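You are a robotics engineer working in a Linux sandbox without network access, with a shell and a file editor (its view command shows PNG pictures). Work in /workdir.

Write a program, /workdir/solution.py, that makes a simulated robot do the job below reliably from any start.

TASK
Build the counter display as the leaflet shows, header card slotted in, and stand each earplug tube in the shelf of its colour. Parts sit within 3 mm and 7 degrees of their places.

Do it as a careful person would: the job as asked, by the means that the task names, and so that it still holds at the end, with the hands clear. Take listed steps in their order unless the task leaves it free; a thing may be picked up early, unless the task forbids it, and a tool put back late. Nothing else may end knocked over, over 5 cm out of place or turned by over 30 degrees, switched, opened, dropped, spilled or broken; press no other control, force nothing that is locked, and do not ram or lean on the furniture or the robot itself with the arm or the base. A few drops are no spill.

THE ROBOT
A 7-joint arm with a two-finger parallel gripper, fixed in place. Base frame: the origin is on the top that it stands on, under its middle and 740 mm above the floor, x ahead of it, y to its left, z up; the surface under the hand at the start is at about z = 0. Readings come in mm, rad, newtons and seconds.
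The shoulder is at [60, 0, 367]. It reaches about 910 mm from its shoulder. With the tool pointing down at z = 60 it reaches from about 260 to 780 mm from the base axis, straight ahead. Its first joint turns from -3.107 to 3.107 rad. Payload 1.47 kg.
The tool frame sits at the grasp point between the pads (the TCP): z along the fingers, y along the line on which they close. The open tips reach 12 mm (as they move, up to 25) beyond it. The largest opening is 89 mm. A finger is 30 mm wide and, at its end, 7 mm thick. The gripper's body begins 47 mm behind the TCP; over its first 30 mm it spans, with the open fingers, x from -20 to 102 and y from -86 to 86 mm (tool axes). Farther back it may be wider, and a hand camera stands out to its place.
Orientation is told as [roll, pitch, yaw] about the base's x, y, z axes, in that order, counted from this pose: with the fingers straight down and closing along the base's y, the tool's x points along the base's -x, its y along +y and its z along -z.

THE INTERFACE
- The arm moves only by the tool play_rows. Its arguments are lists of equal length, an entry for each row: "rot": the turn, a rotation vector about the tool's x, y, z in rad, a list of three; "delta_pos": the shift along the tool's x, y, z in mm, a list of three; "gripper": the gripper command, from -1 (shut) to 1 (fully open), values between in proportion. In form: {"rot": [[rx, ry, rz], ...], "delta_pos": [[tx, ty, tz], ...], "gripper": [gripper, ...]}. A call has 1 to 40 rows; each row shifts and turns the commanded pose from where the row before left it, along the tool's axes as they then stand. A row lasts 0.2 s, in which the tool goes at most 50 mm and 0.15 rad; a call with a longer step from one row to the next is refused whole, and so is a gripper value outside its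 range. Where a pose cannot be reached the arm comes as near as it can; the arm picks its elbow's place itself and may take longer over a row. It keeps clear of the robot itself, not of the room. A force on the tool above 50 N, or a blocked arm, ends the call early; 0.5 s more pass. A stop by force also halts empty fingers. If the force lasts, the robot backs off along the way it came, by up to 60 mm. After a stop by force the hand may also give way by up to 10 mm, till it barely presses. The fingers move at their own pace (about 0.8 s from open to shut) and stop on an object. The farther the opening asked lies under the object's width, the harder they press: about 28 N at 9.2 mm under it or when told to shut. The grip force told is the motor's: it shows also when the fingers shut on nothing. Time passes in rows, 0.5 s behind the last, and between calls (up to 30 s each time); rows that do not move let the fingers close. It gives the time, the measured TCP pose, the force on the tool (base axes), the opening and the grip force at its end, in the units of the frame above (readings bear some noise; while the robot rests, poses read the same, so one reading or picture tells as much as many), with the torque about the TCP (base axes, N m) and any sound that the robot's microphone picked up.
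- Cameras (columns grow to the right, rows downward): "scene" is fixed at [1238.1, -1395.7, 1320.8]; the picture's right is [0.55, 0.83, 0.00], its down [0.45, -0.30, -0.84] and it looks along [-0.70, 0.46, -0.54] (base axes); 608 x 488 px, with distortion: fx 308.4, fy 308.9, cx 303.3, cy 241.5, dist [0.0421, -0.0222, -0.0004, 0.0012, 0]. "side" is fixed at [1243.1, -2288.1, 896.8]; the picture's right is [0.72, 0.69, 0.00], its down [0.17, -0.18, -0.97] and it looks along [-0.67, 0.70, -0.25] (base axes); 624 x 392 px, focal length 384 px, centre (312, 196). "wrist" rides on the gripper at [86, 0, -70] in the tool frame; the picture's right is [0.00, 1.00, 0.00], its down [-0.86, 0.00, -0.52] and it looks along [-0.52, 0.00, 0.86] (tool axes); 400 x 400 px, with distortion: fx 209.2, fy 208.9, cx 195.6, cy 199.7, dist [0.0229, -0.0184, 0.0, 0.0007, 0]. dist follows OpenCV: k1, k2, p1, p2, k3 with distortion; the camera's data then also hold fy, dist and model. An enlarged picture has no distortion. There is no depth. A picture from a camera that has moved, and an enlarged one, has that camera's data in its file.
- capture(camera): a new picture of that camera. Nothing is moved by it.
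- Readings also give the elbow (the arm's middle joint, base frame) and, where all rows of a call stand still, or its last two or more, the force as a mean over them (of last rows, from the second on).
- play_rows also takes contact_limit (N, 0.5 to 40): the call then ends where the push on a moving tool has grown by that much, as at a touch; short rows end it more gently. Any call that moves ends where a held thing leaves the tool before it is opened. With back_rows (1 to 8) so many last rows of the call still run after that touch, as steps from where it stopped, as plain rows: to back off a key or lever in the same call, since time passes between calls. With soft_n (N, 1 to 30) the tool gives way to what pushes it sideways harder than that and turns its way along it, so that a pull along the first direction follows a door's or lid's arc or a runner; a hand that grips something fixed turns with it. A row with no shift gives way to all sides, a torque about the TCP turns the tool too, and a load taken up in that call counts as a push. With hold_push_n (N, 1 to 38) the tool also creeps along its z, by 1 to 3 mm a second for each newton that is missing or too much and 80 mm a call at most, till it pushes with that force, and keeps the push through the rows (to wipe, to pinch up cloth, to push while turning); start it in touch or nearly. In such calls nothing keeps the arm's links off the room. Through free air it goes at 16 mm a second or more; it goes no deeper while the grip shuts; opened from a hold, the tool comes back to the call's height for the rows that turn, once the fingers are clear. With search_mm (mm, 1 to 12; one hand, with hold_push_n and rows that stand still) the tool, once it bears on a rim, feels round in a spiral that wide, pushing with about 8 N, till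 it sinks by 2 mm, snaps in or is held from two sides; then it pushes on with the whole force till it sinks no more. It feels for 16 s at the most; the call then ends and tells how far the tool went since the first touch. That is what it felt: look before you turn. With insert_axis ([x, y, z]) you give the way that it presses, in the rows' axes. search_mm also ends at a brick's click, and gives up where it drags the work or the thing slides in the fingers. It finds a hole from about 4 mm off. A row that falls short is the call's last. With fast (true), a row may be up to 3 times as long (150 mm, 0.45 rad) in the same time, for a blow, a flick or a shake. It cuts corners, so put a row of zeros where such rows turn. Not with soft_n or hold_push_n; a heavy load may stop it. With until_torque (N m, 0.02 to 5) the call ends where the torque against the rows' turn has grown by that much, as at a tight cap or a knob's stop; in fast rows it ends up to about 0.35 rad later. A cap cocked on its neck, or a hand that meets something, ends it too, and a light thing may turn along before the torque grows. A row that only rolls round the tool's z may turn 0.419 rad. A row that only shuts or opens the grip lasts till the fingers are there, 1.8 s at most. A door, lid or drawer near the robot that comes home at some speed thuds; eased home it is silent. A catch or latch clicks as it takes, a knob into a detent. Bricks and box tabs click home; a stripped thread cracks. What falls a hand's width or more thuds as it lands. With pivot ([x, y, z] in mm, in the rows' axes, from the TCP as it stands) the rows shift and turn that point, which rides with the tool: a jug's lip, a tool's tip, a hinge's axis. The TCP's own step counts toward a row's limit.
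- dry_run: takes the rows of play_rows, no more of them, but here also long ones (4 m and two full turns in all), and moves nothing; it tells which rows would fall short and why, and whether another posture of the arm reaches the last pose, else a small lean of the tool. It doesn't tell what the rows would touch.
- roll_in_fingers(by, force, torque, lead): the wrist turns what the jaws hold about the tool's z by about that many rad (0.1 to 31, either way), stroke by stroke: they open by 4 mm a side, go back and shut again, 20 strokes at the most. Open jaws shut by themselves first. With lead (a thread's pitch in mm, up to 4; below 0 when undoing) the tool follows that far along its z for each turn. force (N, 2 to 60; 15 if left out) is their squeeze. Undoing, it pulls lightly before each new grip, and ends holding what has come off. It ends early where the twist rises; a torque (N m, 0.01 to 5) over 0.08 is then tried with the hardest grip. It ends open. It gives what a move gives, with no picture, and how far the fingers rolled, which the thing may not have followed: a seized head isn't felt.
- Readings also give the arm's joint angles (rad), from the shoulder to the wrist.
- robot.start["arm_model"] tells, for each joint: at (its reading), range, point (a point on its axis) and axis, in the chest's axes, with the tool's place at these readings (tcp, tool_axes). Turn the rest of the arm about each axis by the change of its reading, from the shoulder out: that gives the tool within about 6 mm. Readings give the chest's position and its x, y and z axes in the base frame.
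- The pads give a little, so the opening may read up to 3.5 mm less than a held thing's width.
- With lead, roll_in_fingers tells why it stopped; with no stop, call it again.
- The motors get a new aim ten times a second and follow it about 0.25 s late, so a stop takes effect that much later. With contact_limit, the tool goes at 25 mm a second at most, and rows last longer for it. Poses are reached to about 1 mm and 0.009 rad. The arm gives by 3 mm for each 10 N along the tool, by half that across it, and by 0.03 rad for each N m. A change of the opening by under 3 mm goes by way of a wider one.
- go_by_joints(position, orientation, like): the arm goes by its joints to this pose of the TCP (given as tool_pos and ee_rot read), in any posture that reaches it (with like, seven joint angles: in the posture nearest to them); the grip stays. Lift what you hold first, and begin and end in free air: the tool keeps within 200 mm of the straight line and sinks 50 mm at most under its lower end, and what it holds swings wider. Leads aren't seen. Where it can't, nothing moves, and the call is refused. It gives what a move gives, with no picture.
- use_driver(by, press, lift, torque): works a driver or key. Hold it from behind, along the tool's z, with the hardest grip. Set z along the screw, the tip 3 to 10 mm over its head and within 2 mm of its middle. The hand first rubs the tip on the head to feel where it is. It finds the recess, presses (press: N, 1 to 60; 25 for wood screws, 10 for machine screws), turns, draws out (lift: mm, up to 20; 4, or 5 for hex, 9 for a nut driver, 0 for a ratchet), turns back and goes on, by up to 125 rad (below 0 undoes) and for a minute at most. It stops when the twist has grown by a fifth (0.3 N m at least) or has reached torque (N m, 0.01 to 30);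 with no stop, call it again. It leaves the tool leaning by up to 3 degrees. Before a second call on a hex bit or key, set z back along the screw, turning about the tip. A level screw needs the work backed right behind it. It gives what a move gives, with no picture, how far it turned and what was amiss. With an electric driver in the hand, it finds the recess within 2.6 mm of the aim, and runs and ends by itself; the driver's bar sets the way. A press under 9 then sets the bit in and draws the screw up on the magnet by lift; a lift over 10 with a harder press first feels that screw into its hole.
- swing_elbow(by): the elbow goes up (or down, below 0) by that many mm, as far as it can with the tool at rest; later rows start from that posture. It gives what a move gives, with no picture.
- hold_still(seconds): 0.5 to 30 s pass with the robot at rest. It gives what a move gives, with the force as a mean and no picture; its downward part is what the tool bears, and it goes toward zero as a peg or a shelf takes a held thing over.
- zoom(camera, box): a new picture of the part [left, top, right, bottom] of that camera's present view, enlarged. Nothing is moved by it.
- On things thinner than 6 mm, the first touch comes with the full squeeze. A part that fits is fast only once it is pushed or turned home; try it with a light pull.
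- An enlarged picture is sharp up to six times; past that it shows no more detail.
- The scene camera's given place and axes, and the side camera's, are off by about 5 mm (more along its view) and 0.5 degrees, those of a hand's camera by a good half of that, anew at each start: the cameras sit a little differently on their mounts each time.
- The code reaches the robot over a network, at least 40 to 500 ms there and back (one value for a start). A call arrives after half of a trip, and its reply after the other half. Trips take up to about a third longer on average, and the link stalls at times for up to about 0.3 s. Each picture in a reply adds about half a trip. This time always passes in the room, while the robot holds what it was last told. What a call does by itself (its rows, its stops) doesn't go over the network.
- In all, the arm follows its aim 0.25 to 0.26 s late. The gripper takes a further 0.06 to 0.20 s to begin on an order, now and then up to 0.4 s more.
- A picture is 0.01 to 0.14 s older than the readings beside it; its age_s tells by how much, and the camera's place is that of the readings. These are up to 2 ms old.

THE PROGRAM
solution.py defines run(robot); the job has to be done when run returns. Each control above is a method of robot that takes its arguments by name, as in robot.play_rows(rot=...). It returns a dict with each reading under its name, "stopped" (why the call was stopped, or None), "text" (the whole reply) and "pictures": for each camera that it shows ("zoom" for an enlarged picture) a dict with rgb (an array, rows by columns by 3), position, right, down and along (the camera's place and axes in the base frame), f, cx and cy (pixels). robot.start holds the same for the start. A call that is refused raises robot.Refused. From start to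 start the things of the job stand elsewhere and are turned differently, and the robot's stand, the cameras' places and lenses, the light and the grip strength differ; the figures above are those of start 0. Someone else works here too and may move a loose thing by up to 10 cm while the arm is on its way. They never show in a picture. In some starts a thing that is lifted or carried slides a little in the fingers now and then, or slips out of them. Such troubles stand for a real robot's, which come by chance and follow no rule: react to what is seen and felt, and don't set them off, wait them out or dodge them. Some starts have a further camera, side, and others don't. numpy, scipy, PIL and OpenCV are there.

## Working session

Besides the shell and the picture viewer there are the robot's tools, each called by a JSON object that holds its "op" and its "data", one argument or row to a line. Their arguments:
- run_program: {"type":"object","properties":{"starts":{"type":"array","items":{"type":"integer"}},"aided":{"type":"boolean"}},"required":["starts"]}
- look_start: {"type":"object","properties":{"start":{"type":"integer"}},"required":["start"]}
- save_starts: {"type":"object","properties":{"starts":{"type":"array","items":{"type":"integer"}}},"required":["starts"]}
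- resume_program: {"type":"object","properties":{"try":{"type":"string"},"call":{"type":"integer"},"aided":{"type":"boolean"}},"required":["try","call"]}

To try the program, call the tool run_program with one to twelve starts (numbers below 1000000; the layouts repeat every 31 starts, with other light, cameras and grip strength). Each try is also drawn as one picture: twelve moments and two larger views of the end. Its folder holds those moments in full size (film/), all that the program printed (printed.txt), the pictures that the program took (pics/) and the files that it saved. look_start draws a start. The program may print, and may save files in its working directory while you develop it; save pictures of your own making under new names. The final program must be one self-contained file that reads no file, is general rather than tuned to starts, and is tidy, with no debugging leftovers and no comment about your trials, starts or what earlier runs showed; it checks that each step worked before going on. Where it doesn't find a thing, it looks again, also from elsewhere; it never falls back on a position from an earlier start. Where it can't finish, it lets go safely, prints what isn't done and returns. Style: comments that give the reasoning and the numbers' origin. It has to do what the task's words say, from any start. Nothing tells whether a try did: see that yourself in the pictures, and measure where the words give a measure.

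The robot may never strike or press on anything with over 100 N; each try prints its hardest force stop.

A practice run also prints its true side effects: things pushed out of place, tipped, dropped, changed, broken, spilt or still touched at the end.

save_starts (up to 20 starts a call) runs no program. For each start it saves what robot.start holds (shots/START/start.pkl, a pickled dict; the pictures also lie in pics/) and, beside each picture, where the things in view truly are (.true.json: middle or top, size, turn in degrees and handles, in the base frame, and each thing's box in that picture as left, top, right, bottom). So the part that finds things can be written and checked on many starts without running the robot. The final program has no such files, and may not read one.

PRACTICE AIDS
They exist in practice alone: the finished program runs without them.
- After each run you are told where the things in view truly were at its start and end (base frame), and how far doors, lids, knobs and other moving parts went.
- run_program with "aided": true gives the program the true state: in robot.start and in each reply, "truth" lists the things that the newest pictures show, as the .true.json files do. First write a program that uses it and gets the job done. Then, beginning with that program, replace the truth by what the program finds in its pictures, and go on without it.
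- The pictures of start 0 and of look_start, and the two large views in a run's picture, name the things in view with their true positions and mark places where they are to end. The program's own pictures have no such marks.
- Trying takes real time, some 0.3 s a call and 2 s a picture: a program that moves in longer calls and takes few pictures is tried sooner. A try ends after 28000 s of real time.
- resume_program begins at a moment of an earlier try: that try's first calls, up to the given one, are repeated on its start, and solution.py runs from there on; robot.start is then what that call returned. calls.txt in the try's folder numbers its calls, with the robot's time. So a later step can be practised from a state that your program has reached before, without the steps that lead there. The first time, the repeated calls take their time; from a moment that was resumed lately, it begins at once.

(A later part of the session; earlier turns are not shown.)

View /workdir/ends033.png

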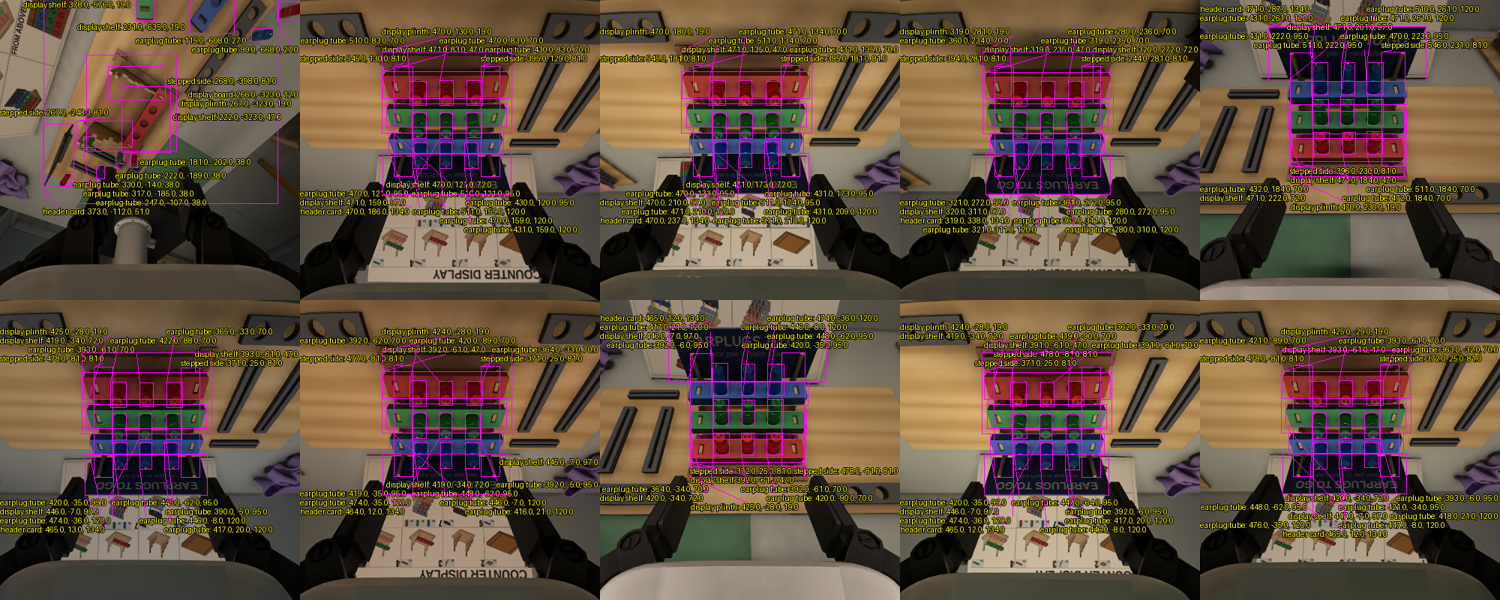

